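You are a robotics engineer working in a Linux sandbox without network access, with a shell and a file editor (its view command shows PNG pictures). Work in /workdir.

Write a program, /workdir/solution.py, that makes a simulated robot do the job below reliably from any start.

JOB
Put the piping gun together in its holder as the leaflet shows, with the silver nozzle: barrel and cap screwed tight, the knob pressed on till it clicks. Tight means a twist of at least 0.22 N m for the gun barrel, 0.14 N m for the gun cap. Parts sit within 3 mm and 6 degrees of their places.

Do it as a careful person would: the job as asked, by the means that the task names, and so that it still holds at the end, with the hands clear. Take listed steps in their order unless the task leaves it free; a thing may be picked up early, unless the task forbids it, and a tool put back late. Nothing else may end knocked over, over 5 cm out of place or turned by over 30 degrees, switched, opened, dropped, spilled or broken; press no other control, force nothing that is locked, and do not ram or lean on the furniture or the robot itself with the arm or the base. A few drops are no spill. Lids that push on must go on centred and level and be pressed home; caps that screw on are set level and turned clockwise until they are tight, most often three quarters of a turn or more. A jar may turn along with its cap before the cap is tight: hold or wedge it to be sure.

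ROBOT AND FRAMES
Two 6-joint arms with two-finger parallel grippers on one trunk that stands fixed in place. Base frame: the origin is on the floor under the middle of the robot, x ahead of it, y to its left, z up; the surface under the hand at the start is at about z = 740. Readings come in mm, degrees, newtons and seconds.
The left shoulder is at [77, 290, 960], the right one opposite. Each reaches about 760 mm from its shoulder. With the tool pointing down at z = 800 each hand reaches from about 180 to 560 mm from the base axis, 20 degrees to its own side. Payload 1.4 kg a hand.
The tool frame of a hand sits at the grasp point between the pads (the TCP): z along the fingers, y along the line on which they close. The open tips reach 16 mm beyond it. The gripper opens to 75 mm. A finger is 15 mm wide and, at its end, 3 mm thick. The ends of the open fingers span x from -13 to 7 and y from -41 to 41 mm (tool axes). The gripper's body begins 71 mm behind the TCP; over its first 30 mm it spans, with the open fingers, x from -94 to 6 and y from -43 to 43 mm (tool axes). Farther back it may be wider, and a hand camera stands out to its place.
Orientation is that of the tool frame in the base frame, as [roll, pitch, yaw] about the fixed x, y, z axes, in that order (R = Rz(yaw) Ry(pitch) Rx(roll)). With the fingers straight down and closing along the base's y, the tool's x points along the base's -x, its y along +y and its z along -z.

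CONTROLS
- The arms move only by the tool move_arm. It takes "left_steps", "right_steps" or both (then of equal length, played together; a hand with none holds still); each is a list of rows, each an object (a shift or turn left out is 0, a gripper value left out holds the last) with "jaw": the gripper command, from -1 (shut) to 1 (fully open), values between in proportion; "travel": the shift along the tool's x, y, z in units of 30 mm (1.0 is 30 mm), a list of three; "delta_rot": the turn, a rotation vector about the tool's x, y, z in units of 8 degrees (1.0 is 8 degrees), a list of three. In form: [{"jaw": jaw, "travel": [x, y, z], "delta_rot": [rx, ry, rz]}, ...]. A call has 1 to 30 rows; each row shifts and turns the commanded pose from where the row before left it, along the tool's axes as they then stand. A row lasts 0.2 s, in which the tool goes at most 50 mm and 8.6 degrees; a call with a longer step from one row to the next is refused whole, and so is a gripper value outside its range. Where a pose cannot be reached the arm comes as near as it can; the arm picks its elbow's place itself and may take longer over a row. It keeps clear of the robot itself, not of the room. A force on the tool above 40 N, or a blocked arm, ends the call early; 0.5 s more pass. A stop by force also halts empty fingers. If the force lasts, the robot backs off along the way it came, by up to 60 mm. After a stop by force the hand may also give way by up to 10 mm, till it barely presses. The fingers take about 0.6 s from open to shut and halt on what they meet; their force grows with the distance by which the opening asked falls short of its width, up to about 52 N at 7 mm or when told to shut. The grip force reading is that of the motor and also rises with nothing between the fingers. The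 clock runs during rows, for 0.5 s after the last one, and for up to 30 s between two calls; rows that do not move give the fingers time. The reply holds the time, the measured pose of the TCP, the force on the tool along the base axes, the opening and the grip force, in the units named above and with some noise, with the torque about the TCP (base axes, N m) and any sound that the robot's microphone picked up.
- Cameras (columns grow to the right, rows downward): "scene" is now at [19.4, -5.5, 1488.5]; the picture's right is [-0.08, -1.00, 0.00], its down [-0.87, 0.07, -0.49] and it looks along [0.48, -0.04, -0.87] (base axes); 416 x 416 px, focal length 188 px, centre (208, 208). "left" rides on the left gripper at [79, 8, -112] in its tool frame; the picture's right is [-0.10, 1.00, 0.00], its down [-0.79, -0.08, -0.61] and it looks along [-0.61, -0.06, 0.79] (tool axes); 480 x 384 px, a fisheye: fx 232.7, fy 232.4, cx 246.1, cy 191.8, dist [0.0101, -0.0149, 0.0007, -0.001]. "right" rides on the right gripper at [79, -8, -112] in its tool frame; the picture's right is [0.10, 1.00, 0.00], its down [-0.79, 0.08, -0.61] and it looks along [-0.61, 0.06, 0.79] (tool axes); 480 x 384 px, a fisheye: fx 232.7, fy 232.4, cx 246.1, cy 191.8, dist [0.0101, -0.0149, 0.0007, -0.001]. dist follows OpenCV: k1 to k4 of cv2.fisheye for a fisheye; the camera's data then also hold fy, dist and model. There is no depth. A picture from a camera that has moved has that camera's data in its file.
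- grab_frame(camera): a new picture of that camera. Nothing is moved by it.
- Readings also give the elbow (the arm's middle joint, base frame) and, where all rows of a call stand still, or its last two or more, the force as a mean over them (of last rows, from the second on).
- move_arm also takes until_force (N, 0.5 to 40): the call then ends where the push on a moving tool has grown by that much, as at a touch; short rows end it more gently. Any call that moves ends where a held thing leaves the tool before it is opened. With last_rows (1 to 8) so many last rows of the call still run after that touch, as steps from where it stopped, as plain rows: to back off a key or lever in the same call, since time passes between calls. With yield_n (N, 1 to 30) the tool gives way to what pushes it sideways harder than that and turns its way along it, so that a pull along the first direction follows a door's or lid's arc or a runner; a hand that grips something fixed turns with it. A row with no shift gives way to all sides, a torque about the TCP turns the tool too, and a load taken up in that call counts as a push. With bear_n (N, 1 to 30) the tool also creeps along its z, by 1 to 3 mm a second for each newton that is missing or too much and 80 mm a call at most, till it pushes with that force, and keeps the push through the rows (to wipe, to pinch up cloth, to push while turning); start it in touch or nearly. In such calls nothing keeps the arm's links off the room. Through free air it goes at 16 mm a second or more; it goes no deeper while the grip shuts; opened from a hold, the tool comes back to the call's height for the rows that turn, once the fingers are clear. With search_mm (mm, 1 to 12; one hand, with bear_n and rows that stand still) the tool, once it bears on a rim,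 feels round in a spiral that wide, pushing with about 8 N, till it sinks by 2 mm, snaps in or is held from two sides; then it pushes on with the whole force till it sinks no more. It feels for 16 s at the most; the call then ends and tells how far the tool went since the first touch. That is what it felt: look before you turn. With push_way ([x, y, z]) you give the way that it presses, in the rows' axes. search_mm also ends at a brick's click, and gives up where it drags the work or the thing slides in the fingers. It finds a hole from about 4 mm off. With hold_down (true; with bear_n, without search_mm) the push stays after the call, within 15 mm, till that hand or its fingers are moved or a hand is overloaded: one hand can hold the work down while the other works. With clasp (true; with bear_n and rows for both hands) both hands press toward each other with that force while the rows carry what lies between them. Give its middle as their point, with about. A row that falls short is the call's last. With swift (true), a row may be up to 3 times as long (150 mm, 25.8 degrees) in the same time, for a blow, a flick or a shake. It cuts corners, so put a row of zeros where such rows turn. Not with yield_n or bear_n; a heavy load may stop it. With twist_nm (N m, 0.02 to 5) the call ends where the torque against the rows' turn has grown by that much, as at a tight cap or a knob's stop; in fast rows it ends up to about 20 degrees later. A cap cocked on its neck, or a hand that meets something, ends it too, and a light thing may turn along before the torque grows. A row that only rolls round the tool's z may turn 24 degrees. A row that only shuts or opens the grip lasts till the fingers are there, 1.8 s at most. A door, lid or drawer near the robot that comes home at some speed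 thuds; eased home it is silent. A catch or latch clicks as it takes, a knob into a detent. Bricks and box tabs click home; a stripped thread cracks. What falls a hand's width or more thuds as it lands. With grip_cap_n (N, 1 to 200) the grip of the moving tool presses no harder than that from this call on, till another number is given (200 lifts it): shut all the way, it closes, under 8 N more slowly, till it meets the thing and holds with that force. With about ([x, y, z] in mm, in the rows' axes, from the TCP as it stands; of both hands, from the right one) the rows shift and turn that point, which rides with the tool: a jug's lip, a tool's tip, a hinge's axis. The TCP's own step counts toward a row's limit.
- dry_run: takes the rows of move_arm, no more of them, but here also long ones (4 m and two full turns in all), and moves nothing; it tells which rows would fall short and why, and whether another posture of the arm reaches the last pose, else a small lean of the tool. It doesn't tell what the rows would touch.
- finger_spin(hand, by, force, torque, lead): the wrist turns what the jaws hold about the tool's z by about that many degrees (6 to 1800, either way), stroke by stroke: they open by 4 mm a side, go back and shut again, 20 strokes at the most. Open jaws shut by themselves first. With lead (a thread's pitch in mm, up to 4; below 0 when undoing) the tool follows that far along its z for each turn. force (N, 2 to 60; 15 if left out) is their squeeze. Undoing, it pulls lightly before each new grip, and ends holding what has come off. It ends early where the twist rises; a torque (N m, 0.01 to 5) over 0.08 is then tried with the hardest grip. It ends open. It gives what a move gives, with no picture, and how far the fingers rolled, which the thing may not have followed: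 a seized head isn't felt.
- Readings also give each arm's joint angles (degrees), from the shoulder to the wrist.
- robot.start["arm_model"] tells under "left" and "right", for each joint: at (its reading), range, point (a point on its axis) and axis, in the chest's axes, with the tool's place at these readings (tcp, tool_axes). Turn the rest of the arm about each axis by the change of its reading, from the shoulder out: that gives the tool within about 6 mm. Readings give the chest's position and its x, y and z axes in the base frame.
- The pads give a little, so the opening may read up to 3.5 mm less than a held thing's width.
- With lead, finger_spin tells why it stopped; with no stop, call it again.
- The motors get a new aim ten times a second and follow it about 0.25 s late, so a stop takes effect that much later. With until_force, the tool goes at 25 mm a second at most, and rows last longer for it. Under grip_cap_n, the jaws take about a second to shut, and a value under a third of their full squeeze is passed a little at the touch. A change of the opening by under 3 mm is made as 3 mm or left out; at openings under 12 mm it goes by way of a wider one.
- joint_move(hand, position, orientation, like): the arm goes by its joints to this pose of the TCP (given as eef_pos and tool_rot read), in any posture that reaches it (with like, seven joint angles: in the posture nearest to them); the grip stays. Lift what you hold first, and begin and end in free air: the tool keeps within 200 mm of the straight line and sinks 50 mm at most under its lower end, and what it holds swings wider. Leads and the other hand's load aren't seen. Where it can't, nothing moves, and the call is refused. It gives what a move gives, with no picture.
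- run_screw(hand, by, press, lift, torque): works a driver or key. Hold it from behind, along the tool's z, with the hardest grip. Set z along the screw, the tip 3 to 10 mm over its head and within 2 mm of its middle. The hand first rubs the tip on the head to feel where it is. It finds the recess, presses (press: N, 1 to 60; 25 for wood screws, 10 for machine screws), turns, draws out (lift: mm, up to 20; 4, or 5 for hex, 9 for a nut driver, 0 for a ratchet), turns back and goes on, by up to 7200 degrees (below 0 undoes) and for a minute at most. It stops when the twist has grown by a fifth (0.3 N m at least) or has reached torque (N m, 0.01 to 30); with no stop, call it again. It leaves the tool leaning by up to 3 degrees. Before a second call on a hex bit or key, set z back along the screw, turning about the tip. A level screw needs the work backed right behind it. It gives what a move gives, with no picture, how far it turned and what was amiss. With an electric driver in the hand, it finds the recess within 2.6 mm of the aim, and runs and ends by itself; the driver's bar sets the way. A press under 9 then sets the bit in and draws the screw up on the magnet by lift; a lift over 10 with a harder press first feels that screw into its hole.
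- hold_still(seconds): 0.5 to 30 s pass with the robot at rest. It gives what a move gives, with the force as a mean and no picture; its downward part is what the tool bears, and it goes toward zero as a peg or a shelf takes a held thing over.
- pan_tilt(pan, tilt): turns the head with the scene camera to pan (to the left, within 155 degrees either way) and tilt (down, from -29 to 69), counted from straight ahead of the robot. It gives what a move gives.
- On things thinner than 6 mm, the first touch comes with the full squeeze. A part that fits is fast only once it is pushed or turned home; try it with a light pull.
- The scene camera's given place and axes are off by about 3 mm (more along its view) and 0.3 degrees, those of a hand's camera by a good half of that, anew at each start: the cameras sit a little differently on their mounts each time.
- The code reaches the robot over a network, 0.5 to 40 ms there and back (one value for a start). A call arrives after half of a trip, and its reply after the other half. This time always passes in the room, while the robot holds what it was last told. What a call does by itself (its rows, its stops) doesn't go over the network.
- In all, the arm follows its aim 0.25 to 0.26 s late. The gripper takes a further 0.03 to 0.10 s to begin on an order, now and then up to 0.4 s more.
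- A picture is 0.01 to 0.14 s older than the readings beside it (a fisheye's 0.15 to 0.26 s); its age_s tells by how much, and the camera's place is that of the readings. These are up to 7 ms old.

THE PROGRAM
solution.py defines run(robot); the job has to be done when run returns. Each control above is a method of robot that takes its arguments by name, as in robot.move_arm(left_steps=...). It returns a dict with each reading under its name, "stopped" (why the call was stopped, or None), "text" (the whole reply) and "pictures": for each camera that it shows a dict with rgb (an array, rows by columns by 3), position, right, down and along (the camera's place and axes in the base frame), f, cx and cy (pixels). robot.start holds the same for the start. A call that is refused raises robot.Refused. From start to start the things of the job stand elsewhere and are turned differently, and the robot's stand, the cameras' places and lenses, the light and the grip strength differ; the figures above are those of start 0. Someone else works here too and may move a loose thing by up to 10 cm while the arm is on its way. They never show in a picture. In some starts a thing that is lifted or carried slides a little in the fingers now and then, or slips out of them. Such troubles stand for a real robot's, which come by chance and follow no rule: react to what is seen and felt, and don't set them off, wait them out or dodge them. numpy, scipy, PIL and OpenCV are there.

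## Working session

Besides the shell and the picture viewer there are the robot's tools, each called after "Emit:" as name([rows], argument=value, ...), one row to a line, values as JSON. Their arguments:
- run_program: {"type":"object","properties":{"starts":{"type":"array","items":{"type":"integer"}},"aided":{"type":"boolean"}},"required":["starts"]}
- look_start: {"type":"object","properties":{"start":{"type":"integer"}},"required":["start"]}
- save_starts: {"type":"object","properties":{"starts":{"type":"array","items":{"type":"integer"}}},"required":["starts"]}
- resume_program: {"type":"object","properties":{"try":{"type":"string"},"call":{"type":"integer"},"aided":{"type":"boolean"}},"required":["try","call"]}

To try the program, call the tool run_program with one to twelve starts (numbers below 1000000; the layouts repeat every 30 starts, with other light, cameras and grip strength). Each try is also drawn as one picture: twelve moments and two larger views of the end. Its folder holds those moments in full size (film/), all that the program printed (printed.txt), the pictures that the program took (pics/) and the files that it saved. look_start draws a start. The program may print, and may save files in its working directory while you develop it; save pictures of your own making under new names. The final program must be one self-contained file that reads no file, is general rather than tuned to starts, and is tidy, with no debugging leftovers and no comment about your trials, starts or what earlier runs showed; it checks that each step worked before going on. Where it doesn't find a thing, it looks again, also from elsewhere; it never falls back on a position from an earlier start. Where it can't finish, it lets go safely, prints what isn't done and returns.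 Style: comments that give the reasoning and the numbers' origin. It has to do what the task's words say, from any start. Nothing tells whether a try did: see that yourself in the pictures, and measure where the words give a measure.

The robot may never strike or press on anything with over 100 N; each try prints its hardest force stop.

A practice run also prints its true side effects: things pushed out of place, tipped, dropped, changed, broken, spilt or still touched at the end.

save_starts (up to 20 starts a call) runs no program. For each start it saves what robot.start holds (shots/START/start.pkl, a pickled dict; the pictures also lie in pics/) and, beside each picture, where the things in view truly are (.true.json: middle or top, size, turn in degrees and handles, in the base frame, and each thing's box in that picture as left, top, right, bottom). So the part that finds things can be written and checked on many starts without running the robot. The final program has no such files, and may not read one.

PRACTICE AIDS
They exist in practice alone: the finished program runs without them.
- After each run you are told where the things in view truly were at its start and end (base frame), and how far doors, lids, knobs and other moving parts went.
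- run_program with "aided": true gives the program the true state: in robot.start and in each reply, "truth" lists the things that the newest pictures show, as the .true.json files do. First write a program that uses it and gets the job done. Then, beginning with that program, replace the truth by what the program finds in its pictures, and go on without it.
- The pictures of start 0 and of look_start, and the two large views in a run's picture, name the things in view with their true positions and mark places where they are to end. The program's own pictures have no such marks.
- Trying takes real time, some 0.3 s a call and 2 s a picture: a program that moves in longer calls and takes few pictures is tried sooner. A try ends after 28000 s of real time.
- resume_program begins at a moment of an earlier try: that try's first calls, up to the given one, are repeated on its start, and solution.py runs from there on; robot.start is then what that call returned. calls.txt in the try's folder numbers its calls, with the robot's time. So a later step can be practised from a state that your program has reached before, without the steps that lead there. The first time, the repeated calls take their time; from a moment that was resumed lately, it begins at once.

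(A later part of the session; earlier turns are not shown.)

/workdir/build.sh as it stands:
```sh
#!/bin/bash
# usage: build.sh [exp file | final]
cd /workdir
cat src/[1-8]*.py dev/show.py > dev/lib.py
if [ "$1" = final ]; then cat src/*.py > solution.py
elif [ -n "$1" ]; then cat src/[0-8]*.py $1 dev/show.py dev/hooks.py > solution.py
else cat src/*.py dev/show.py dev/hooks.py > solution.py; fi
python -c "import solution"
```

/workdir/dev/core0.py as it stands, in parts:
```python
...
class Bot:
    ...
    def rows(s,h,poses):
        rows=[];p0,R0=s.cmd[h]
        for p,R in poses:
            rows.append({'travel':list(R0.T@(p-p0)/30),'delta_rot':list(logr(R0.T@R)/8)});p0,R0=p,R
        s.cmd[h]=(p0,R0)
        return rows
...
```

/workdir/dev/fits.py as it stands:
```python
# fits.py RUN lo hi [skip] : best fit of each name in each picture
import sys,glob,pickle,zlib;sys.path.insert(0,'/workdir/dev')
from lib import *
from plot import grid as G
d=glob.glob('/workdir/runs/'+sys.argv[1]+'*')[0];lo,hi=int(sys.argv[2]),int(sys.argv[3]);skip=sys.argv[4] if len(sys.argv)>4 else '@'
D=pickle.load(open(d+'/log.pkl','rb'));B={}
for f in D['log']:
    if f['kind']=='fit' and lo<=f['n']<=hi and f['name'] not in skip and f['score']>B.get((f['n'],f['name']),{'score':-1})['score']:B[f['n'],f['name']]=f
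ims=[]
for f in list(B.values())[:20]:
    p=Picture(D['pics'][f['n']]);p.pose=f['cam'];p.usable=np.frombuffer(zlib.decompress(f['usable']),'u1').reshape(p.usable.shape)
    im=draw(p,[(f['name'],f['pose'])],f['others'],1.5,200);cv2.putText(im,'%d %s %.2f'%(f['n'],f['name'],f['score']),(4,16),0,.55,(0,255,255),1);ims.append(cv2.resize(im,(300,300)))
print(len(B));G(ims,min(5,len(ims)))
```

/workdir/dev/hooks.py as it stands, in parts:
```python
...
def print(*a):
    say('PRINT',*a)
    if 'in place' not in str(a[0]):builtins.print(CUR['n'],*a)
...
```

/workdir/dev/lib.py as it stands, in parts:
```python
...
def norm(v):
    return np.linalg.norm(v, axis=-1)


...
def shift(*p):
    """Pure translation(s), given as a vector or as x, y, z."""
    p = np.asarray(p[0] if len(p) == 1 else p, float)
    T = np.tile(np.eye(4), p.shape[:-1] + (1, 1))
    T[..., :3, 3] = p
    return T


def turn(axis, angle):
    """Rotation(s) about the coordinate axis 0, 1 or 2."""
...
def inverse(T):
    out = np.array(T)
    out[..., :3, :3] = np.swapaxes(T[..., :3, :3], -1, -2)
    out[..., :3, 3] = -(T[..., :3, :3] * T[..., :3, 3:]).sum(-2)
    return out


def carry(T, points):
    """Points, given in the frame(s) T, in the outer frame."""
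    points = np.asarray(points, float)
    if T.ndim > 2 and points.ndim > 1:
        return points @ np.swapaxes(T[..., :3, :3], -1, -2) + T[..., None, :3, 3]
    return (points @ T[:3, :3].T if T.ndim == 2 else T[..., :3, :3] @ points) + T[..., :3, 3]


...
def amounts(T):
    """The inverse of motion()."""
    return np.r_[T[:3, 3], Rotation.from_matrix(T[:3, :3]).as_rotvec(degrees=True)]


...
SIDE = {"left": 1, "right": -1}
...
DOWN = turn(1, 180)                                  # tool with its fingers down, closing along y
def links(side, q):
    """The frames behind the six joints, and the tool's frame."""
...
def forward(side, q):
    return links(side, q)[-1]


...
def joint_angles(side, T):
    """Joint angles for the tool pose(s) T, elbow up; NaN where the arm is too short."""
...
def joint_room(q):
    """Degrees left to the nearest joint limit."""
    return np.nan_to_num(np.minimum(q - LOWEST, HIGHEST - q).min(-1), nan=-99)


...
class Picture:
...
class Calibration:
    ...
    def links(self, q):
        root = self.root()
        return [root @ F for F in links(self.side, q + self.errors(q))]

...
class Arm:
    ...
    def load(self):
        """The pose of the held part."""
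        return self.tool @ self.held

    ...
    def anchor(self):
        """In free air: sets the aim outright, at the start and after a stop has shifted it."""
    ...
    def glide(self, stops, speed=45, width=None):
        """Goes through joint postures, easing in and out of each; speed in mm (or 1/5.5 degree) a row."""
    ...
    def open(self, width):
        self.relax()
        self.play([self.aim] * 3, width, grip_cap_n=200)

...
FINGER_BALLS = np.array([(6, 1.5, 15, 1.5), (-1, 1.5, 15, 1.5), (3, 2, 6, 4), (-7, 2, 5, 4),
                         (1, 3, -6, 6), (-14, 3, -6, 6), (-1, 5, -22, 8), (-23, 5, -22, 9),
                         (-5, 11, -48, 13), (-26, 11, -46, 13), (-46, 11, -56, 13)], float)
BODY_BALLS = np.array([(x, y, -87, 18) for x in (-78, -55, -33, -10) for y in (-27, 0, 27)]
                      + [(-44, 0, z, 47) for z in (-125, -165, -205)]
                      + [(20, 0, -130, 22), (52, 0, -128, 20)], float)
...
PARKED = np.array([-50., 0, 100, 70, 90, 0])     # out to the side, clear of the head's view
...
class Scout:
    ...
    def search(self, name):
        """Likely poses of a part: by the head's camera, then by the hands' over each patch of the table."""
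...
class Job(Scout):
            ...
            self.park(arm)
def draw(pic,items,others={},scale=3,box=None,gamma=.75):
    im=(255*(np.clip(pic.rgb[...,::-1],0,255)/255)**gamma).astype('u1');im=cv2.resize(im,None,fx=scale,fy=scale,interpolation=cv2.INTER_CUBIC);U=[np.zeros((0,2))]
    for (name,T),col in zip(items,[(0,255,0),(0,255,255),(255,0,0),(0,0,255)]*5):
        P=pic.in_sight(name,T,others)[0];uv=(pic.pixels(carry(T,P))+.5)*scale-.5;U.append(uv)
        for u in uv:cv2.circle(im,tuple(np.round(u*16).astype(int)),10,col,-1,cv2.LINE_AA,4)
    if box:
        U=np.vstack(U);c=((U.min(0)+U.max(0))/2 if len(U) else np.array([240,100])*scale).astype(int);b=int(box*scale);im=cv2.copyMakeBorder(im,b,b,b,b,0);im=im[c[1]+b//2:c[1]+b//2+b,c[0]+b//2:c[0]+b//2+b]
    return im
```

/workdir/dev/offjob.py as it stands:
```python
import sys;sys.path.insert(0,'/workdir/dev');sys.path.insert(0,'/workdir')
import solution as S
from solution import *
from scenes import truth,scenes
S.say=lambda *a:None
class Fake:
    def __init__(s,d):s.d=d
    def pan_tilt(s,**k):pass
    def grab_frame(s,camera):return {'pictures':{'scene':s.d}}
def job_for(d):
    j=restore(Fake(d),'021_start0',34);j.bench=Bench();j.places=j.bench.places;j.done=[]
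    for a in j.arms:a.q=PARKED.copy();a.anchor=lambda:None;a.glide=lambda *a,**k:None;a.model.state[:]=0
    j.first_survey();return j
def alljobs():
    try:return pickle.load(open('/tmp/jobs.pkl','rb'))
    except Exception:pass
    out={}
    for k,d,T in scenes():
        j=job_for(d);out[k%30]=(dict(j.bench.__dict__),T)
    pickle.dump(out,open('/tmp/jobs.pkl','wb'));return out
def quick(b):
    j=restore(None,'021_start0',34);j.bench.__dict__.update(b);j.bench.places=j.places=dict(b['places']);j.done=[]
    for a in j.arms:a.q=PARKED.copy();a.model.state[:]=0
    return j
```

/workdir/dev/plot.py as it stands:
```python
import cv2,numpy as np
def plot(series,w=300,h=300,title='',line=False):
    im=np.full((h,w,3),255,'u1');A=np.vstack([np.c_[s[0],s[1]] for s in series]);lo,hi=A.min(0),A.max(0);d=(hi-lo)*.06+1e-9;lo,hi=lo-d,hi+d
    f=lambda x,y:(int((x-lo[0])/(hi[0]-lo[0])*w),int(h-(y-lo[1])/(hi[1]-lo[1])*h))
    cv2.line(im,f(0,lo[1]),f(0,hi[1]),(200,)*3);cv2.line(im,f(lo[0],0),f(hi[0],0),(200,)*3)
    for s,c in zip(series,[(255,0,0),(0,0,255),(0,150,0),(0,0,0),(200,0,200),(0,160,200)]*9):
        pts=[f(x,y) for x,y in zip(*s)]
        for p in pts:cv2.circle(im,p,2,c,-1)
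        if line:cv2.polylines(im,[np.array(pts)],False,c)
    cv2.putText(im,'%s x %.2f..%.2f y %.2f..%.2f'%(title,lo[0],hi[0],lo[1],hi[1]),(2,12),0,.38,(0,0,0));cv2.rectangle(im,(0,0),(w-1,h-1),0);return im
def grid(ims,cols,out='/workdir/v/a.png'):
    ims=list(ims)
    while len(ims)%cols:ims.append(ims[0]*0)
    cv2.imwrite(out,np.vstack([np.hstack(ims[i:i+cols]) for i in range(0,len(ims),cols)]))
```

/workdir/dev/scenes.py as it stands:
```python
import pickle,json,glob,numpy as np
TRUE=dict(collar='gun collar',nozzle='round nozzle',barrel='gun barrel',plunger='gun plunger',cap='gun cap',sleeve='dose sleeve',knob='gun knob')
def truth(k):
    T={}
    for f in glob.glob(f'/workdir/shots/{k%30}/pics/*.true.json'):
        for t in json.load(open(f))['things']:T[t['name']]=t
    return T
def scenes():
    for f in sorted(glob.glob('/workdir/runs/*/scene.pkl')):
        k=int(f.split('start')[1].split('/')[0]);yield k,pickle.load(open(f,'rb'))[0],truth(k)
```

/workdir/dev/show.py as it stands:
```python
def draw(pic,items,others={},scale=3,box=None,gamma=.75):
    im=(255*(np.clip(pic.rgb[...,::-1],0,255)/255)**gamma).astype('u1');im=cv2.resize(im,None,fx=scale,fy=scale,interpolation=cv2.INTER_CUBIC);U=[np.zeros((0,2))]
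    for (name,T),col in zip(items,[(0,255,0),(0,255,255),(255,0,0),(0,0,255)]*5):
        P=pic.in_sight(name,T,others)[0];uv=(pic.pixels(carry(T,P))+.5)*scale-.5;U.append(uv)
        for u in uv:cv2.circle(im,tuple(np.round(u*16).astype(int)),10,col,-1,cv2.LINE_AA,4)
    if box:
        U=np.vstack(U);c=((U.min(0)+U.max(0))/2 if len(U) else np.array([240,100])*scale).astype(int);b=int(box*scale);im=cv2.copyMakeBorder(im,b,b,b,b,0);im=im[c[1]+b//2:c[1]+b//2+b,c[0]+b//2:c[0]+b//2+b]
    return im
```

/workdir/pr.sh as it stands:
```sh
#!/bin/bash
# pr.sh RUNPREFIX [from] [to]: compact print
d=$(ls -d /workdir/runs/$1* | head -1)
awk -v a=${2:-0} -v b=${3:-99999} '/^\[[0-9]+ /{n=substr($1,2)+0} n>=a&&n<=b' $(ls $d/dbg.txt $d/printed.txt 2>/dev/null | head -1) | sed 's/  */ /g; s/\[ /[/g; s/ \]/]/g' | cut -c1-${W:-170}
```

```bash
cd /workdir; for r in 1 7; do grep -h '!!' runs/025_start$r/dbg.txt | head -2 | cut -c1-260; done; python - <<'E'
import sys;sys.path.insert(0,'/workdir/dev')
from offjob import *
for r,ns in((1,(42,43,44)),(7,(45,46,47))):
  D=pickle.load(open('/workdir/runs/025_start%d/log.pkl'%r,'rb'))
  for m in D['log']:
    if m['kind']=='move' and m['n'] in ns:
        F=links(SIDE[m['arm']],m['q']);print(m['n'],m['q'],m['aim'],m['tool'][:3,3],m['tool'][:3,2],'cam',carry(F[-1],(79,8,-112)),m['w'])
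E
./pr.sh 025_start1/ 34 46 2>/dev/null | grep -v 'tilt 90' | head; 
```

```text
[44 122] !! move_arm None {'left hand out of reach, approached as far as the arm can': "row 11 (row 11: the arm would meet the robot's body; short by 4.0 mm and 1.0 degrees)"}
[54 137] !! move_arm None {'left hand out of reach, approached as far as the arm can': "row 8 (row 8: the arm would meet the robot's body; short by 4.0 mm and 6.0 degrees)"}
[47 117] !! move_arm None {'right hand out of reach, approached as far as the arm can': "row 1 (row 1: the arm would meet the robot's body; short by 8.0 mm and 0.0 degrees)"}
[66 159] !! move_arm None {'right hand out of reach, approached as far as the arm can': "row 1 (row 1: the arm would meet the robot's body; short by 6.0 mm and 0.0 degrees)"}
0 43 [-49.6    0.66  99.22  70.23  89.63  -0.19] [-50.   0. 100.  70.  90.   0.] [ 239.98 -506.15  996.33] [ 0.12 -0.13 -0.98] cam [ 179.82 -428.52 1093.57] 75.0
0 44 [-35.52  28.36 135.93  46.37  64.38  32.36] [-35.39  28.39 135.95  46.37  64.33  32.42] [226.61 301.04 813.66] [-0.11 -0.65 -0.75] cam [207.77 311.18 944.08] 58.9
0 46 [ 50.49  31.95 115.5   31.81  58.85 -79.9 ] [ 50.35  33.25 115.81  31.47  58.94 -80.38] [238.13   7.65 773.83] [-0.33  0.38 -0.86] cam [ 317.79 -104.23  827.03] 71.1
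0 47 [ 50.49  31.95 115.59  31.67  58.75 -79.83] [ 50.39  31.96 115.61  31.67  58.7  -79.77] [237.81   7.71 773.64] [-0.33  0.38 -0.86] cam [ 317.44 -104.32  826.63] 71.1
```

```bash
cd /workdir && cat > exp/e30.py <<'E'


def run(robot):
    import pickle
    job=Job(robot);arm=job.arms[0];rng=np.random.default_rng(2);out=[]
    for a in job.arms:a.anchor()
    job.arms[1].glide([PARKED])
    q0=np.array([0,25,100,55,90,0.]);arm.glide([q0])
    for k in range(700):
        while 1:
            p=rng.uniform((160,-150,750),(260,450,850))
            T=shift(p)@turn(2,rng.uniform(-180,180))@turn(1,-rng.uniform(-50,50))@DOWN
            q=joint_angles(1,T);qm=joint_angles(1,shift(120,0,40)@T)
            if joint_room(q)>2 and joint_room(qm)>2:break
        Q=np.vstack([np.linspace(q0,qm,8),np.linspace(qm,q,24)[1:]]);T=forward(1,Q);rows=[]
        for A,B in zip(T,T[1:]):
            x=amounts(inverse(A)@B);rows.append({"travel":list(x[:3]/30),"delta_rot":list(x[3:]/8)})
        try:r=robot.dry_run(left_steps=rows)
        except robot.Refused:continue
        out.append((Q,r['text']))
    pickle.dump(out,open('dry.pkl','wb'))
E
./build.sh exp/e30.py
```

```text
(no output)
```

Emit:
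run_program(starts=[0], aided=true)

```text
start 0: the program ran to its end; ended at 37 s after 704 calls; force stops 0; side effects: none; picture: runs/026_start0/film.png
truly, at the start (base frame, mm): gun collar middle [531.0, 153.0, 752.0], turned -13.0 degrees; round nozzle middle [599.0, 1.0, 757.0], turned -54.0 degrees; gun plunger middle [312.0, -96.0, 807.0], turned -128.0 degrees; dose sleeve middle [398.0, -134.0, 751.0], turned -141.0 degrees; gun barrel middle [290.0, 85.0, 760.0], turned -85.0 degrees; gun cap middle [374.0, -243.0, 749.0], turned 12.0 degrees; gun knob middle [538.0, -53.0, 752.0], turned -97.0 degrees; star nozzle middle [425.0, 154.0, 762.0], turned -90.0 degrees; nozzle block middle [425.0, 190.0, 750.0], turned -90.0 degrees; mill crank middle [340.0, 490.0, 749.0], turned 0.0 degrees
truly, at the end (base frame, mm): gun collar middle [531.0, 153.0, 752.0], turned -13.0 degrees; round nozzle middle [599.0, 1.0, 757.0], turned -54.0 degrees; gun plunger middle [312.0, -96.0, 807.0], turned -128.0 degrees; dose sleeve middle [398.0, -134.0, 751.0], turned -141.0 degrees; gun barrel middle [290.0, 85.0, 760.0], turned -85.0 degrees; gun cap middle [374.0, -243.0, 749.0], turned 12.0 degrees; gun knob middle [538.0, -53.0, 752.0], turned -97.0 degrees; nozzle block middle [425.0, 190.0, 750.0], turned -90.0 degrees; star nozzle middle [425.0, 154.0, 762.0], turned -90.0 degrees; mill crank middle [340.0, 490.0, 749.0], turned 0.0 degrees; long shaft roller middle [453.0, 532.0, 770.0], turned 16.0 degrees; thumb nut middle [330.0, 575.0, 748.0], turned -90.0 degrees; roller rest middle [495.0, 555.0, 747.0], turned -90.0 degrees; short shaft roller middle [537.0, 555.0, 770.0], turned 1.0 degrees; thumb nut middle [330.0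, 635.0, 748.0], turned -90.0 degrees
```

```bash
cd /workdir && cat > dev/t_self2.py <<'E'
import sys,pickle,re,collections;sys.path.insert(0,'/workdir/dev')
from lib import *
from plot import plot,grid as G
np.set_printoptions(precision=1,suppress=True,linewidth=200)
ok=[];bad=[]
for r in('022','026'):
  for Q,t in pickle.load(open('/workdir/runs/%s_start0/dry.pkl'%r,'rb')):
    m=re.search(r'\(row (\d+): ([^;]*)',t)
    if not m:ok+=list(Q[-3:]);continue
    k=int(m[1]);ok+=list(Q[max(1,k-2):k])
    if 'body' in m[2]:bad.append(Q[k])
ok=np.array(ok);bad=np.array(bad);print(len(ok),len(bad))
balls=np.vstack([FINGER_BALLS+[0,37,0,0],(FINGER_BALLS+[0,37,0,0])*[1,-1,1,1],BODY_BALLS,[85,8,-120,24]])
def dist(q,X0,Z0,balls=balls):
    P=carry(links(1,q)[-1],balls[:,:3]);a,b=P[...,0]-X0,P[...,2]-Z0
    return np.hypot(np.maximum(a,0),np.maximum(b,0))+np.minimum(np.maximum(a,b),0)-balls[:,3]
def own(q):
    F=links(1,q);o=carry(inverse(F[1])@F[-1],balls[:,:3]);o[...,2]-=np.clip(o[...,2],0,264);return (norm(o)-balls[:,3]).min(-1)
if __name__=='__main__':
    bad=bad[(own(bad)>58)&(forward(1,bad)[:,0,3]>100)]
    ims=[]
    for X0,Z0 in((168,885),(150,860),(150,900)):
        a,b=dist(ok,X0,Z0),dist(bad,X0,Z0);s=a.min(1)<50
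        ims.append(plot([(a.argmin(1)[s]+np.random.rand(s.sum())*.4,a.min(1)[s]),(b.argmin(1)+.5+np.random.rand(len(b))*.4,b.min(1))],1200,330))
    G(ims,1)
    for i in range(22,len(balls)):print(i,balls[i],end=' ')
    q=np.array([[-35.52,28.36,135.93,46.37,64.38,32.36],[50.49,31.95,115.59,31.67,58.75,-79.83]]);d=dist(q,168,885);print(d.min(1),d.argmin(1))
E
python dev/t_self2.py
```

```text
2773 587
22 [-78. -27. -87.  18.] 23 [-78.   0. -87.  18.] 24 [-78.  27. -87.  18.] 25 [-55. -27. -87.  18.] 26 [-55.   0. -87.  18.] 27 [-55.  27. -87.  18.] 28 [-33. -27. -87.  18.] 29 [-33.   0. -87.  18.] 30 [-33.  27. -87.  18.] 31 [-10. -27. -87.  18.] 32 [-10.   0. -87.  18.] 33 [-10.  27. -87.  18.] 34 [ -44.    0. -125.   47.] 35 [ -44.    0. -165.   47.] 36 [ -44.    0. -205.   47.] 37 [  20.    0. -130.   22.] 38 [  52.    0. -128.   20.] 39 [  85.    8. -120.   24.] [-1.8 17. ] [ 8 21]
```

View /workdir/v/a.png

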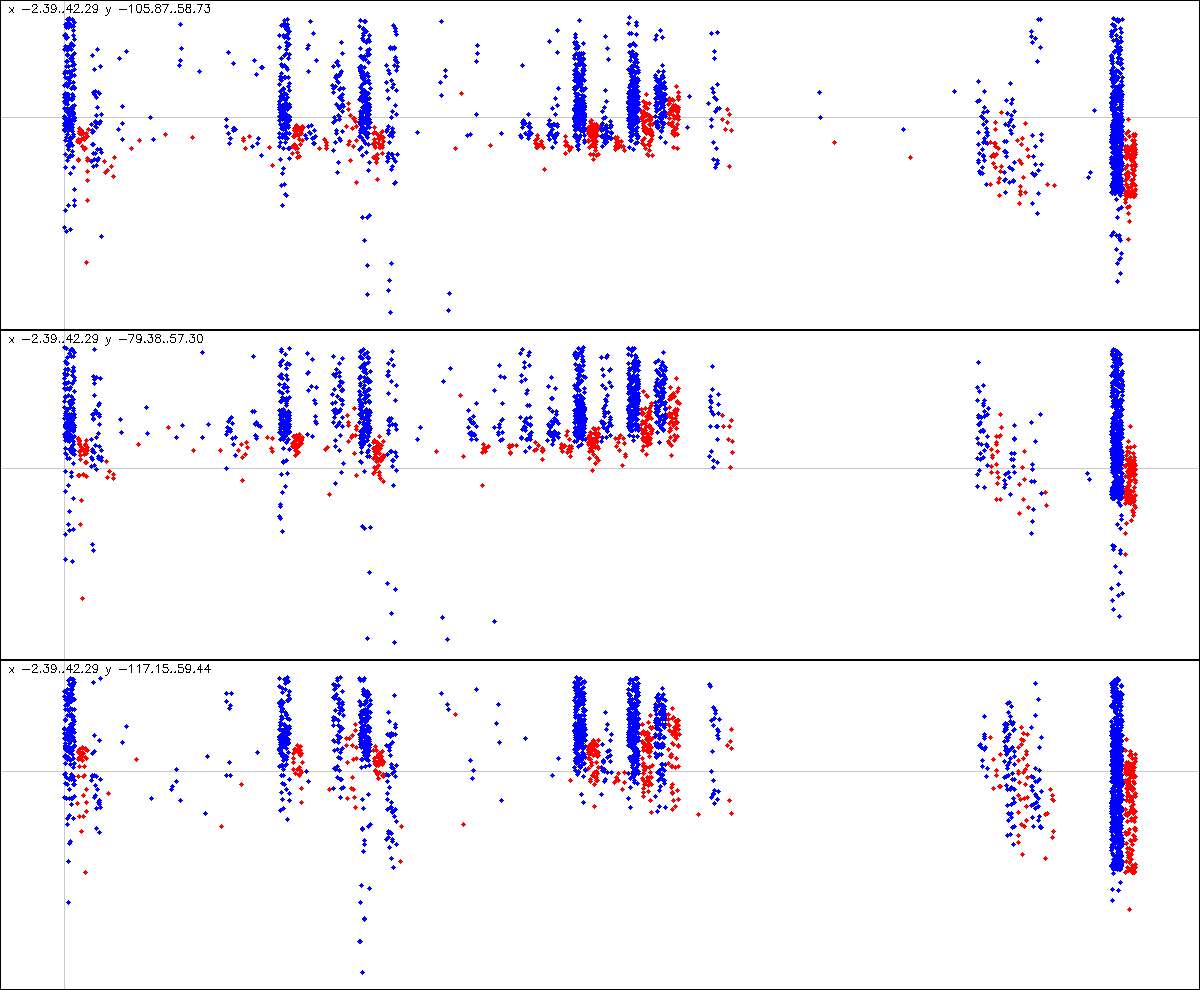

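```bash
cd /workdir/dev && cat > t_self3.py <<'E'
from t_self2 import *
bad=bad[(own(bad)>58)&(forward(1,bad)[:,0,3]>100)]
b=dist(bad,150,860);T=forward(1,bad)
s=(b.min(1)>19)
P=carry(T,balls[:,:3])[np.arange(len(b)),b.argmin(1)]
d=-T[:,0,:3];e=carry(inverse(T),np.c_[np.full(len(T),150),P[:,1],np.minimum(P[:,2],860)][:,None]).reshape(-1,3) if 0 else np.einsum('nij,nj->ni',inverse(T)[:,:3,:],np.c_[np.full(len(T),160),P[:,1],np.minimum(P[:,2],860),np.ones(len(T))])
np.set_printoptions(precision=2)
i=np.flatnonzero(s);i=i[np.argsort(-b.min(1)[i])][:28]
for k in i:print(b[k].argmin(),'%.0f'%b[k].min(),'dir',d[k],'h %.0f'%(T[k,0,3]-160),'ballz %.0f'%P[k,2],'near',e[k].round())
E
python t_self3.py
```

```text
2773 587
22 37 dir [-0.76 -0.62  0.2 ] h 97 ballz 886 near [-100.  -51.  -54.]
22 34 dir [-0.57 -0.81  0.13] h 97 ballz 858 near [-102.  -61.  -82.]
22 33 dir [-0.65 -0.76  0.04] h 105 ballz 880 near [-101.  -55.  -65.]
21 32 dir [-0.63 -0.77  0.06] h 97 ballz 859 near [-68. -75. -54.]
22 32 dir [-0.86 -0.42  0.3 ] h 80 ballz 893 near [-91. -38. -48.]
22 31 dir [-0.87 -0.38  0.32] h 86 ballz 876 near [-104.  -41.  -60.]
22 30 dir [-0.6  -0.8  -0.01] h 104 ballz 878 near [-99. -55. -69.]
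14 30 dir [-0.49 -0.66  0.57] h 56 ballz 756 near [-19. -55.  19.]
21 30 dir [-0.44 -0.9  -0.08] h 101 ballz 859 near [-60. -78. -59.]
22 30 dir [-0.71 -0.69 -0.17] h 118 ballz 886 near [-105.  -48.  -67.]
22 30 dir [-0.62 -0.77 -0.13] h 108 ballz 889 near [-101.  -48.  -62.]
21 30 dir [-0.49 -0.83  0.25] h 82 ballz 859 near [-62. -75. -48.]
22 29 dir [-0.75 -0.62 -0.23] h 117 ballz 894 near [-105.  -41.  -59.]
22 28 dir [-0.43 -0.9  -0.09] h 101 ballz 868 near [-95. -59. -82.]
22 28 dir [-0.42 -0.9  -0.12] h 100 ballz 876 near [-96. -56. -75.]
22 27 dir [-0.8  -0.56  0.22] h 93 ballz 864 near [-105.  -47.  -75.]
21 27 dir [-0.55 -0.83  0.03] h 94 ballz 862 near [-62. -73. -53.]
22 27 dir [-0.74 -0.65 -0.2 ] h 109 ballz 896 near [-100.  -38.  -56.]
21 26 dir [-0.42 -0.9  -0.11] h 98 ballz 862 near [-59. -74. -57.]
21 26 dir [-0.46 -0.73  0.5 ] h 57 ballz 832 near [-60. -69. -41.]
22 25 dir [-0.7  -0.7  -0.14] h 118 ballz 866 near [-102.  -50.  -86.]
10 25 dir [-0.42  0.88  0.2 ] h 78 ballz 839 near [-58.  73. -50.]
21 25 dir [-0.29 -0.95 -0.13] h 94 ballz 813 near [-54. -75. -60.]
21 25 dir [-0.31 -0.95 -0.11] h 93 ballz 850 near [-55. -74. -59.]
22 24 dir [-0.81 -0.56 -0.19] h 124 ballz 877 near [-105.  -43.  -76.]
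22 24 dir [-0.71 -0.68 -0.16] h 117 ballz 877 near [-102.  -47.  -75.]
21 24 dir [-0.52 -0.85 -0.04] h 94 ballz 868 near [-60. -70. -49.]
22 24 dir [-0.57 -0.82 -0.1 ] h 107 ballz 852 near [-96. -53. -90.]
```

```bash
cd /workdir && ./pr.sh 025_start14 72 131 | grep -v 'SNAP\|^\[[0-9 ]*\] fit holder' | awk '!/fit nozzle/ || $5>0.4' | cut -c1-150 | head -40; python dev/fits.py 025_start14 72 131 holder
```

```text
[72 128] fit collar 0.79 d [-0.3 -0.35 0.79 0.09 0.03 -0.23] mid [436.1 101.2 801.8] tilt 0.1 [435.0, 100.0, 802.0] yaw 30.0 tilt 0
[72 128] < confirm True
[72 128] PRINT The collar is in place.
[72 128] > add nozzle
[72 128] > find nozzle
[72 128] > survey
[75 134] > inspect nozzle
[77 139] fit nozzle 0.98 d [0.41 -0.4 0.1 -0. -0. -0.01] mid [283. 131.7 756.6] tilt 0.0 [282.0, 131.0, 757.0] yaw -57.0 tilt 0
[77 139] fit nozzle 0.98 d [-0.59 -0.76 0.1 -0. -0. -0.01] mid [283. 131.7 756.6] tilt 0.0 [282.0, 131.0, 757.0] yaw -57.0 tilt 0
[77 139] overlap nozzle 0.88
[77 139] < inspect True
[77 139] > pick nozzle
[79 142] < pick TROUBLE the nozzle is no longer there
[79 142] < add TROUBLE the nozzle is no longer there
[79 142] PRINT Trouble: the nozzle is no longer there.
[79 142] > recover nozzle
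[82 146] > add nozzle
[82 146] > find nozzle
[82 146] > survey
[85 152] > inspect nozzle
[87 158] < inspect False
[87 158] > inspect nozzle
[89 159] < inspect False
[89 159] > inspect nozzle
[91 165] < inspect False
[91 165] > inspect nozzle
[93 166] < inspect False
[93 166] > inspect nozzle
[95 171] < inspect False
[95 171] > inspect nozzle
[97 173] < inspect False
[111 216] > inspect nozzle
[113 220] fit nozzle 0.54 d [0.57 0.46 0.26 0.73 -0.41 -0.36] mid [461.6 692.2 752.] tilt 66.7 [267.0, 53.0, 752.0] yaw -29.0 tilt 68
[113 220] overlap nozzle nan
[113 220] < inspect True
[113 220] > pick nozzle
[113 220] > turning_grip nozzle
[113 220] < turning_grip TROUBLE the nozzle lies where no grip takes it
[113 220] < pick TROUBLE the nozzle lies where no grip takes it
[113 220] < add TROUBLE the nozzle lies where no grip takes it
15
```

View /workdir/v/a.png

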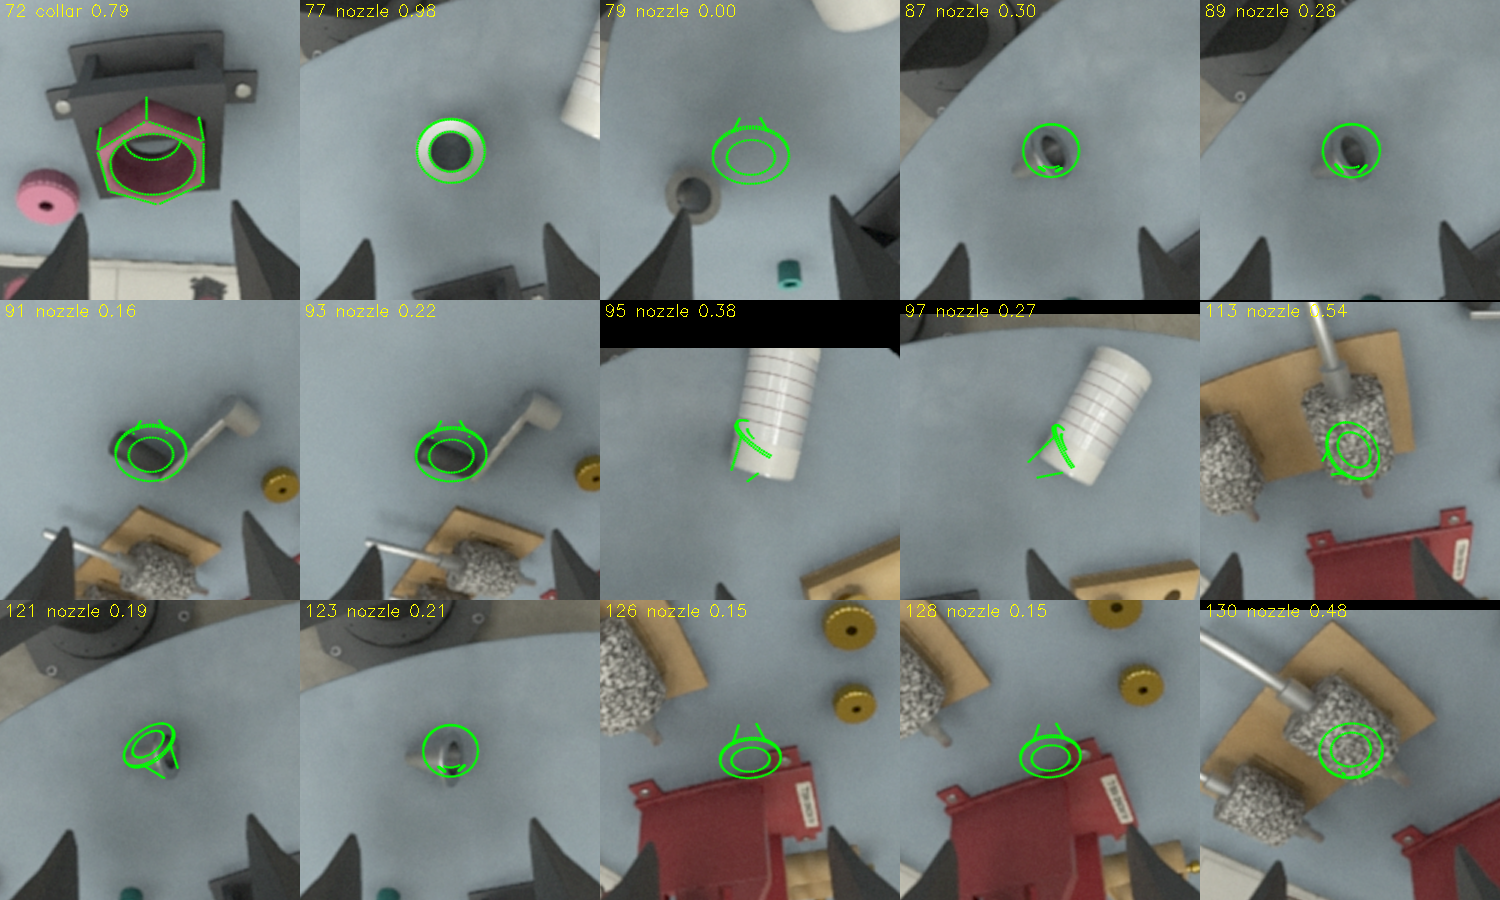

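```bash
cd /workdir && cat > ev.sh <<'E'
#!/bin/bash
# ev.sh RUNPREFIX pattern before: context of events
for d in /workdir/runs/$1*; do grep -B${3:-3} "$2" $d/dbg.txt | grep -v '< add\|PRINT\|SNAP' | sed 's/  */ /g; s/\[ /[/g; s/ \]/]/g; s/ d \[[^]]*\]//' | cut -c1-${W:-150} | sed "s/^/${d##*start} /"; done
E
chmod +x ev.sh; ./ev.sh 025 '< pick TROUBLE.*no longer' 1 | grep fit; echo; ./ev.sh 025 '< add TROUBLE.*not sit' 9 | grep -v 'holder\| \. '
```

```text
11 [114 188] fit barrel 0.07 mid [558.8 -51.3 759.7] tilt 90.1 [561.0, 23.0, 760.0] yaw -5.0 tilt 90
11 [337 472] fit cap 0.38 mid [622.1 -239.7 746.9] tilt 0.1 [620.0, -240.0, 749.0] yaw 33.0 tilt 0
14 [79 142] fit nozzle 0.00 mid [285. 125.7 756.6] tilt 0.0 [267.0, 53.0, 752.0] yaw -29.0 tilt 68
3 [702 928] fit knob 0.44 mid [276.8 185.2 751.4] tilt 0.1 [281.0, 187.0, 752.0] yaw 20.0 tilt 0
4 [348 484] fit cap 0.33 mid [537.3 -196.2 745.3] tilt 0.3 [542.0, -197.0, 749.0] yaw 71.0 tilt 0
4 [360 502] fit cap 0.21 mid [536. -196.2 746.1] tilt 0.1 [542.0, -197.0, 749.0] yaw 71.0 tilt 0
5 [41 102] fit collar 0.04 mid [470.7 382.5 750.6] tilt 0.1 [419.0, 348.0, 752.0] yaw 57.0 tilt 0
6 [43 104] fit collar 0.43 mid [263.4 166.2 751.2] tilt 0.1 [259.0, 166.0, 752.0] yaw -59.0 tilt 0
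8 [118 196] fit barrel 0.43 mid [527.4 -65. 758.9] tilt 90.0 [529.0, -65.0, 760.0] yaw -120.0 tilt 90
8 [130 216] fit barrel 0.41 mid [526.8 -65.1 759.] tilt 89.9 [529.0, -65.0, 760.0] yaw -120.0 tilt 90
8 [142 237] fit barrel 0.44 mid [527.5 -64.8 758.7] tilt 90.0 [529.0, -65.0, 760.0] yaw -120.0 tilt 90

3 [578 773] > confirm sleeve 155 left
3 [579 773] fit sleeve 0.10 mid [380.5 46. 903.8] tilt 0.3 [481.0, 0.0, 752.0] yaw 33.0 tilt 90
3 [581 775] fit sleeve 0.12 mid [380.7 46. 905.6] tilt 0.1 [481.0, 0.0, 752.0] yaw 33.0 tilt 90
3 [583 777] fit sleeve 0.14 mid [380.6 46. 906.5] tilt 0.1 [481.0, 0.0, 752.0] yaw 33.0 tilt 90
3 [583 777] < confirm False
3 --
3 [638 847] > confirm sleeve 155 right
3 [639 847] fit sleeve 0.07 mid [380.4 46.4 909.1] tilt 0.1 [528.0, 108.0, 752.0] yaw -108.0 tilt 90
3 [643 860] fit sleeve 0.10 mid [380.3 46. 906.6] tilt 0.4 [526.0, 103.0, 752.0] yaw -108.0 tilt 90
3 [645 861] fit sleeve 0.12 mid [380.3 45.9 906.] tilt 0.5 [526.0, 103.0, 752.0] yaw -108.0 tilt 90
3 [645 861] < confirm False
8 [364 529] > confirm plunger 61.50 right
8 [365 529] fit plunger 0.38 mid [384.4 -97.9 865.2] tilt 0.3 [384.0, -100.0, 865.0] yaw 118.0 tilt 0
8 [367 530] fit plunger 0.35 mid [384.4 -98.2 865.5] tilt 0.6 [384.0, -100.0, 865.0] yaw 118.0 tilt 0
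8 [369 532] fit plunger 0.40 mid [384.3 -98. 865.5] tilt 0.5 [384.0, -100.0, 865.0] yaw 118.0 tilt 0
8 [369 532] < confirm False
```

```bash
cd /workdir && ./pr.sh 025_start3 556 579 | grep -v 'holder' | sed 's/ d \[[^]]*\]//' | cut -c1-140; ./pr.sh 025_start3 612 639 | grep -v 'holder' | sed 's/ d \[[^]]*\]//' | cut -c1-140 | head -24; cat > dev/fits.py <<'E'
# fits.py RUN:lo[-hi][,..] ... [-name]: best fit of each name in each picture
import sys,glob,pickle,zlib;sys.path.insert(0,'/workdir/dev')
from lib import *
from plot import grid as G
ims=[];skip=[a[1:] for a in sys.argv[1:] if a[0]=='-'];raw='+raw' in sys.argv;box=([int(a[4:]) for a in sys.argv if a[:4]=='+box']+[200])[0]
for a in sys.argv[1:]:
  if a[0] in'-+':continue
  r,ns=a.split(':');d='/workdir/runs/'+r.replace('.','_start');D=pickle.load(open(d+'/log.pkl','rb'));B={}
  R=[(int(x.split('-')[0]),int(x.split('-')[-1])) for x in ns.split(',')]
  for f in D['log']:
    if f['kind']=='fit' and any(lo<=f['n']<=hi for lo,hi in R) and f['name'] not in skip and f['score']>B.get((f['n'],f['name']),{'score':-1})['score']:B[f['n'],f['name']]=f
  for f in B.values():
    p=Picture(D['pics'][f['n']]);p.pose=f['cam'];p.usable=np.frombuffer(zlib.decompress(f['usable']),'u1').reshape(p.usable.shape)
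    im=draw(p,[(f['name'],f['pose'])],f['others'],300/box,box,dots=not raw);cv2.putText(im,'%s %d %s %.2f'%(r,f['n'],f['name'],f['score']),(4,16),0,.5,(0,255,255),1);ims.append(cv2.resize(im,(300,300)))
print(len(ims));G(ims[:20],min(5,len(ims)))
E
sed -i 's/gamma=.75):/gamma=.75,dots=True):/; s/for u in uv:cv2.circle/for u in uv[::2] if dots else ():cv2.circle/' dev/show.py; ./build.sh; python dev/fits.py 025.3:560-583,612-639,702 025.11:337 025.4:348,360 025.6:43 025.8:118,365 -holder
```

```text
[556 750] . sleeve [0.6 -0.1 196.1] tilt [-0.5 0.3] spin 99.3 lead [-5.8 -0.7 -6.] F [0.4, -0.3, 1.1] Mz -0.03 w 22.10 31.80
[557 751] . sleeve [0.5 0.7 195.4] tilt [-0.5 0.3] spin 99.3 lead [-13.7 4.8 -16.4] F [-1.6, 1.0, 2.3] Mz 0.01 w 21.80 32.00
[558 752] . sleeve [-0.1 1.3 195.1] tilt [-0.4 0.1] spin 99.4 lead [-17.8 7.4 -23.5] F [1.4, 0.5, 4.1] Mz 0.00 w 21.80 32.70
[559 752] . sleeve [-0.3 1.4 194.7] tilt [-0.3 -0.] spin 99.4 lead [-22.6 10.7 -30.8] F [-1.5, 0.5, 3.8] Mz 0.03 w 21.80 32.40
[559 752] sink sleeve left gap 43.72 away -1.32 side -0.57 pitch 53 Fz 3.80
[559 752] > rub 5
[560 756] . sleeve [-0.4 0. 195.] tilt [-0.3 -0.1] spin 99.3 lead [-22.5 12.1 -31.1] F [0.5, 1.2, 6.4] Mz 0.02 w 21.80 32.00
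[561 758] . sleeve [0.9 0.1 196.4] tilt [-0.5 0.1] spin 99.4 lead [-1.3 -0.1 -1.4] F [-0.7, -0.1, -1.3] Mz 0.03 w 22.10 32.40
[562 758] . sleeve [-0.3 -0.2 196.] tilt [-0.2 0.3] spin 99.0 lead [-1.6 0. -2.6] F [-0.4, -0.4, 0.8] Mz -0.02 w 22.10 32.30
[563 759] . sleeve [-0.4 -0.1 195.9] tilt [-0.2 0.3] spin 99.0 lead [-1.3 0. -3.9] F [-0.7, -0.7, 0.5] Mz 0.00 w 22.10 32.20
[564 760] . sleeve [0.9 -0.7 195.6] tilt [-0.5 0.4] spin 99.0 lead [-2.4 0.7 -5.1] F [-0.3, -1.1, 0.6] Mz 0.01 w 22.10 32.10
[565 760] . sleeve [-0.6 0.3 193.4] tilt [-0.1 0.2] spin 99.0 lead [-3.1 1.4 -6.1] F [0.3, -0.8, 0.3] Mz 0.02 w 22.10 32.40
[566 761] . sleeve [-0.7 0.6 190.9] tilt [0.2 0.] spin 99.0 lead [-1.5 0. -4.] F [-0.5, 0.0, -0.7] Mz 0.05 w 22.10 32.20
[567 762] . sleeve [0.9 -0.4 190.7] tilt [-0.3 0.3] spin 99.0 lead [-2.2 0.3 -4.7] F [-1.1, -0.4, -0.1] Mz 0.00 w 22.10 32.30
[568 763] . sleeve [-0.4 0.5 187.7] tilt [0. 0.2] spin 99.0 lead [-2.3 0.4 -4.2] F [-2.8, 0.8, -0.3] Mz -0.03 w 22.10 32.20
[569 764] . sleeve [1.6 -0.6 176.5] tilt [-0.5 0.5] spin 99.0 lead [-3.4 0.6 -6.1] F [0.5, -0.3, -0.1] Mz 0.01 w 22.10 32.50
[570 764] . sleeve [-7.3 5.7 165.2] tilt [2.1 -1.2] spin 99.2 lead [-4.1 1.5 -6.3] F [2.4, -0.7, 0.4] Mz -0.03 w 22.10 32.70
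[571 766] . sleeve [5.3 -1.9 160.6] tilt [-0.4 0.3] spin 99.3 lead [-4.3 -0.6 -4.9] F [2.1, -1.8, 0.8] Mz 0.00 w 22.10 32.20
[572 766] . sleeve [2.7 -0.3 155.1] tilt [-0.3 0.2] spin 99.2 lead [-5.6 -0.2 -7.2] F [-0.5, 0.3, 1.5] Mz -0.04 w 22.10 32.70
[573 767] . sleeve [2.7 -0. 154.5] tilt [-0.8 0.5] spin 99.3 lead [-14.5 5.6 -16.6] F [0.7, -0.4, 1.2] Mz 0.04 w 21.80 31.70
[574 768] . sleeve [2. -0.2 154.3] tilt [-0.8 0.5] spin 99.2 lead [-20. 9.7 -23.7] F [0.3, 0.6, 2.1] Mz -0.03 w 21.80 32.30
[575 769] . sleeve [1.6 -0.3 154.] tilt [-0.7 0.4] spin 99.2 lead [-26.4 14.4 -31.] F [1.1, -1.2, 3.4] Mz 0.06 w 21.80 32.10
[575 769] sink sleeve left gap 2.97 away 1.21 side -1.15 pitch 54 Fz 3.40
[575 769] > let_go left
[576 770] . sleeve [4.4 -1. 156.4] tilt [-0.8 0.7] spin 99.0 lead [-2.7 0.8 -2.4] F [-3.2, 1.3, -1.0] Mz 0.03 w 21.80 32.00
[577 772] !! move_arm None {'heard': 'thud'}
[577 772] . sleeve [5.2 -1.5 157.] tilt [-1. 0.9] spin 99.0 lead [-3.5 1.2 -3.] F [-0.5, 0.2, -0.1] Mz -0.02 w 37.00 0.00
[578 773] > confirm sleeve 155 left
[579 773] fit sleeve 0.10 mid [380.5 46. 903.8] tilt 0.3 [481.0, 0.0, 752.0] yaw 33.0 tilt 90
[612 822] fit sleeve 0.86 mid [381.1 46.8 958.] tilt 0.6 [393.0, 60.0, 961.0] yaw 59.0 tilt 7
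[612 822] fit sleeve 0.79 mid [382.8 46.7 959.7] tilt 10.3 [393.0, 60.0, 961.0] yaw 59.0 tilt 7
[612 822] load sleeve moved [0. 0.2 0.2 0.4 -0.7 -0.7] 
[613 822] . sleeve [0.4 1.1 202.4] tilt [-0.2 0.5] spin 80.1 lead [-0.4 -1.1 -1.5] F [0.2, 0.5, 0.2] Mz -0.03 w 21.80 33.80
[614 822] fit sleeve 0.89 mid [381. 47.5 953.4] tilt 0.7 [393.0, 60.0, 956.0] yaw 59.0 tilt 8
[614 822] fit sleeve 0.74 mid [382.5 47.6 955.1] tilt 9.9 [393.0, 60.0, 956.0] yaw 59.0 tilt 8
[614 822] load sleeve moved [-0.1 0. 0.1 0.1 -0.1 -0.2] 
[615 823] . sleeve [0.2 1.1 201.9] tilt [-0.2 0.3] spin 80.0 lead [-0.8 -2.8 -2.5] F [0.0, 0.0, 1.3] Mz -0.01 w 21.80 34.00
[616 824] . sleeve [0.8 0.8 201.8] tilt [-0.2 0.2] spin 80.0 lead [-1.5 -3. -3.9] F [0.3, 0.4, 0.2] Mz 0.00 w 21.80 33.90
[617 825] . sleeve [-0.2 -0.4 198.8] tilt [-0.1 0.2] spin 80.0 lead [-0.9 -2.2 -2.4] F [1.3, -0.3, 0.6] Mz -0.03 w 21.80 34.10
[618 825] . sleeve [0.4 0.3 197.5] tilt [-0.1 0.1] spin 80.0 lead [-1.4 -2.8 -2.6] F [0.3, -0.4, 0.0] Mz -0.03 w 21.80 33.30
[619 826] . sleeve [0.3 0. 195.5] tilt [-0.1 0.1] spin 80.0 lead [-1.5 -2.6 -2.] F [-0.4, -0.6, 0.7] Mz 0.04 w 21.80 33.90
[620 827] . sleeve [0.1 -0.3 194.7] tilt [-0.1 0.1] spin 80.0 lead [-1.4 -2.3 -2.7] F [0.0, -0.6, 0.7] Mz -0.02 w 21.80 33.20
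[621 828] . sleeve [0. -0.3 194.] tilt [-0.1 0.1] spin 80.0 lead [-1.4 -2.2 -3.5] F [-0.4, 0.7, 0.7] Mz -0.02 w 21.80 33.80
[622 828] . sleeve [-0.2 -0.6 192.9] tilt [-0.2 0.] spin 80.0 lead [-1.2 -1.7 -3.9] F [-0.2, 1.0, -0.2] Mz 0.00 w 21.80 33.90
[623 829] . sleeve [0.1 -0.3 190.8] tilt [-0.1 0.1] spin 80.0 lead [-1.4 -1.7 -3.3] F [1.0, 1.6, 0.6] Mz 0.01 w 21.80 33.70
[624 830] . sleeve [0.8 0.5 189.2] tilt [-0.2 0.] spin 80.0 lead [-2.2 -2.3 -3.3] F [-0.7, 1.1, 0.0] Mz -0.02 w 21.80 33.60
[625 831] . sleeve [5. 4.8 189.2] tilt [-1.9 -1.8] spin 80.0 lead [-6.4 -6.7 -17.2] F [0.2, -0.1, 3.1] Mz -0.03 w 21.80 33.90
[625 831] sink sleeve right gap 38.18 away 6.86 side 1.13 pitch 65 Fz 3.10
[625 831] > rub 2.50
[626 835] . sleeve [6. 6.7 189.2] tilt [-2.2 -2.4] spin 80.1 lead [-7.4 -8.6 -17.2] F [-0.3, -0.5, 1.4] Mz 0.04 w 21.80 33.50
[627 836] . sleeve [7. 7.8 189.9] tilt [-2.1 -2.3] spin 80.1 lead [-1. -1.1 -0.7] F [-2.2, -1.8, -0.3] Mz 0.00 w 21.80 33.90
[628 837] . sleeve [-2.6 -2.8 178.8] tilt [-0.3 -0.3] spin 80.0 lead [-1.9 -2.2 -3.6] F [-0.6, -0.1, 0.8] Mz -0.01 w 21.80 33.90
[629 838] . sleeve [-0.6 -0.7 166.] tilt [-0.3 -0.4] spin 80.1 lead [-2.6 -2.9 -4.9] F [0.1, 0.1, 0.1] Mz -0.05 w 21.80 33.90
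13
```

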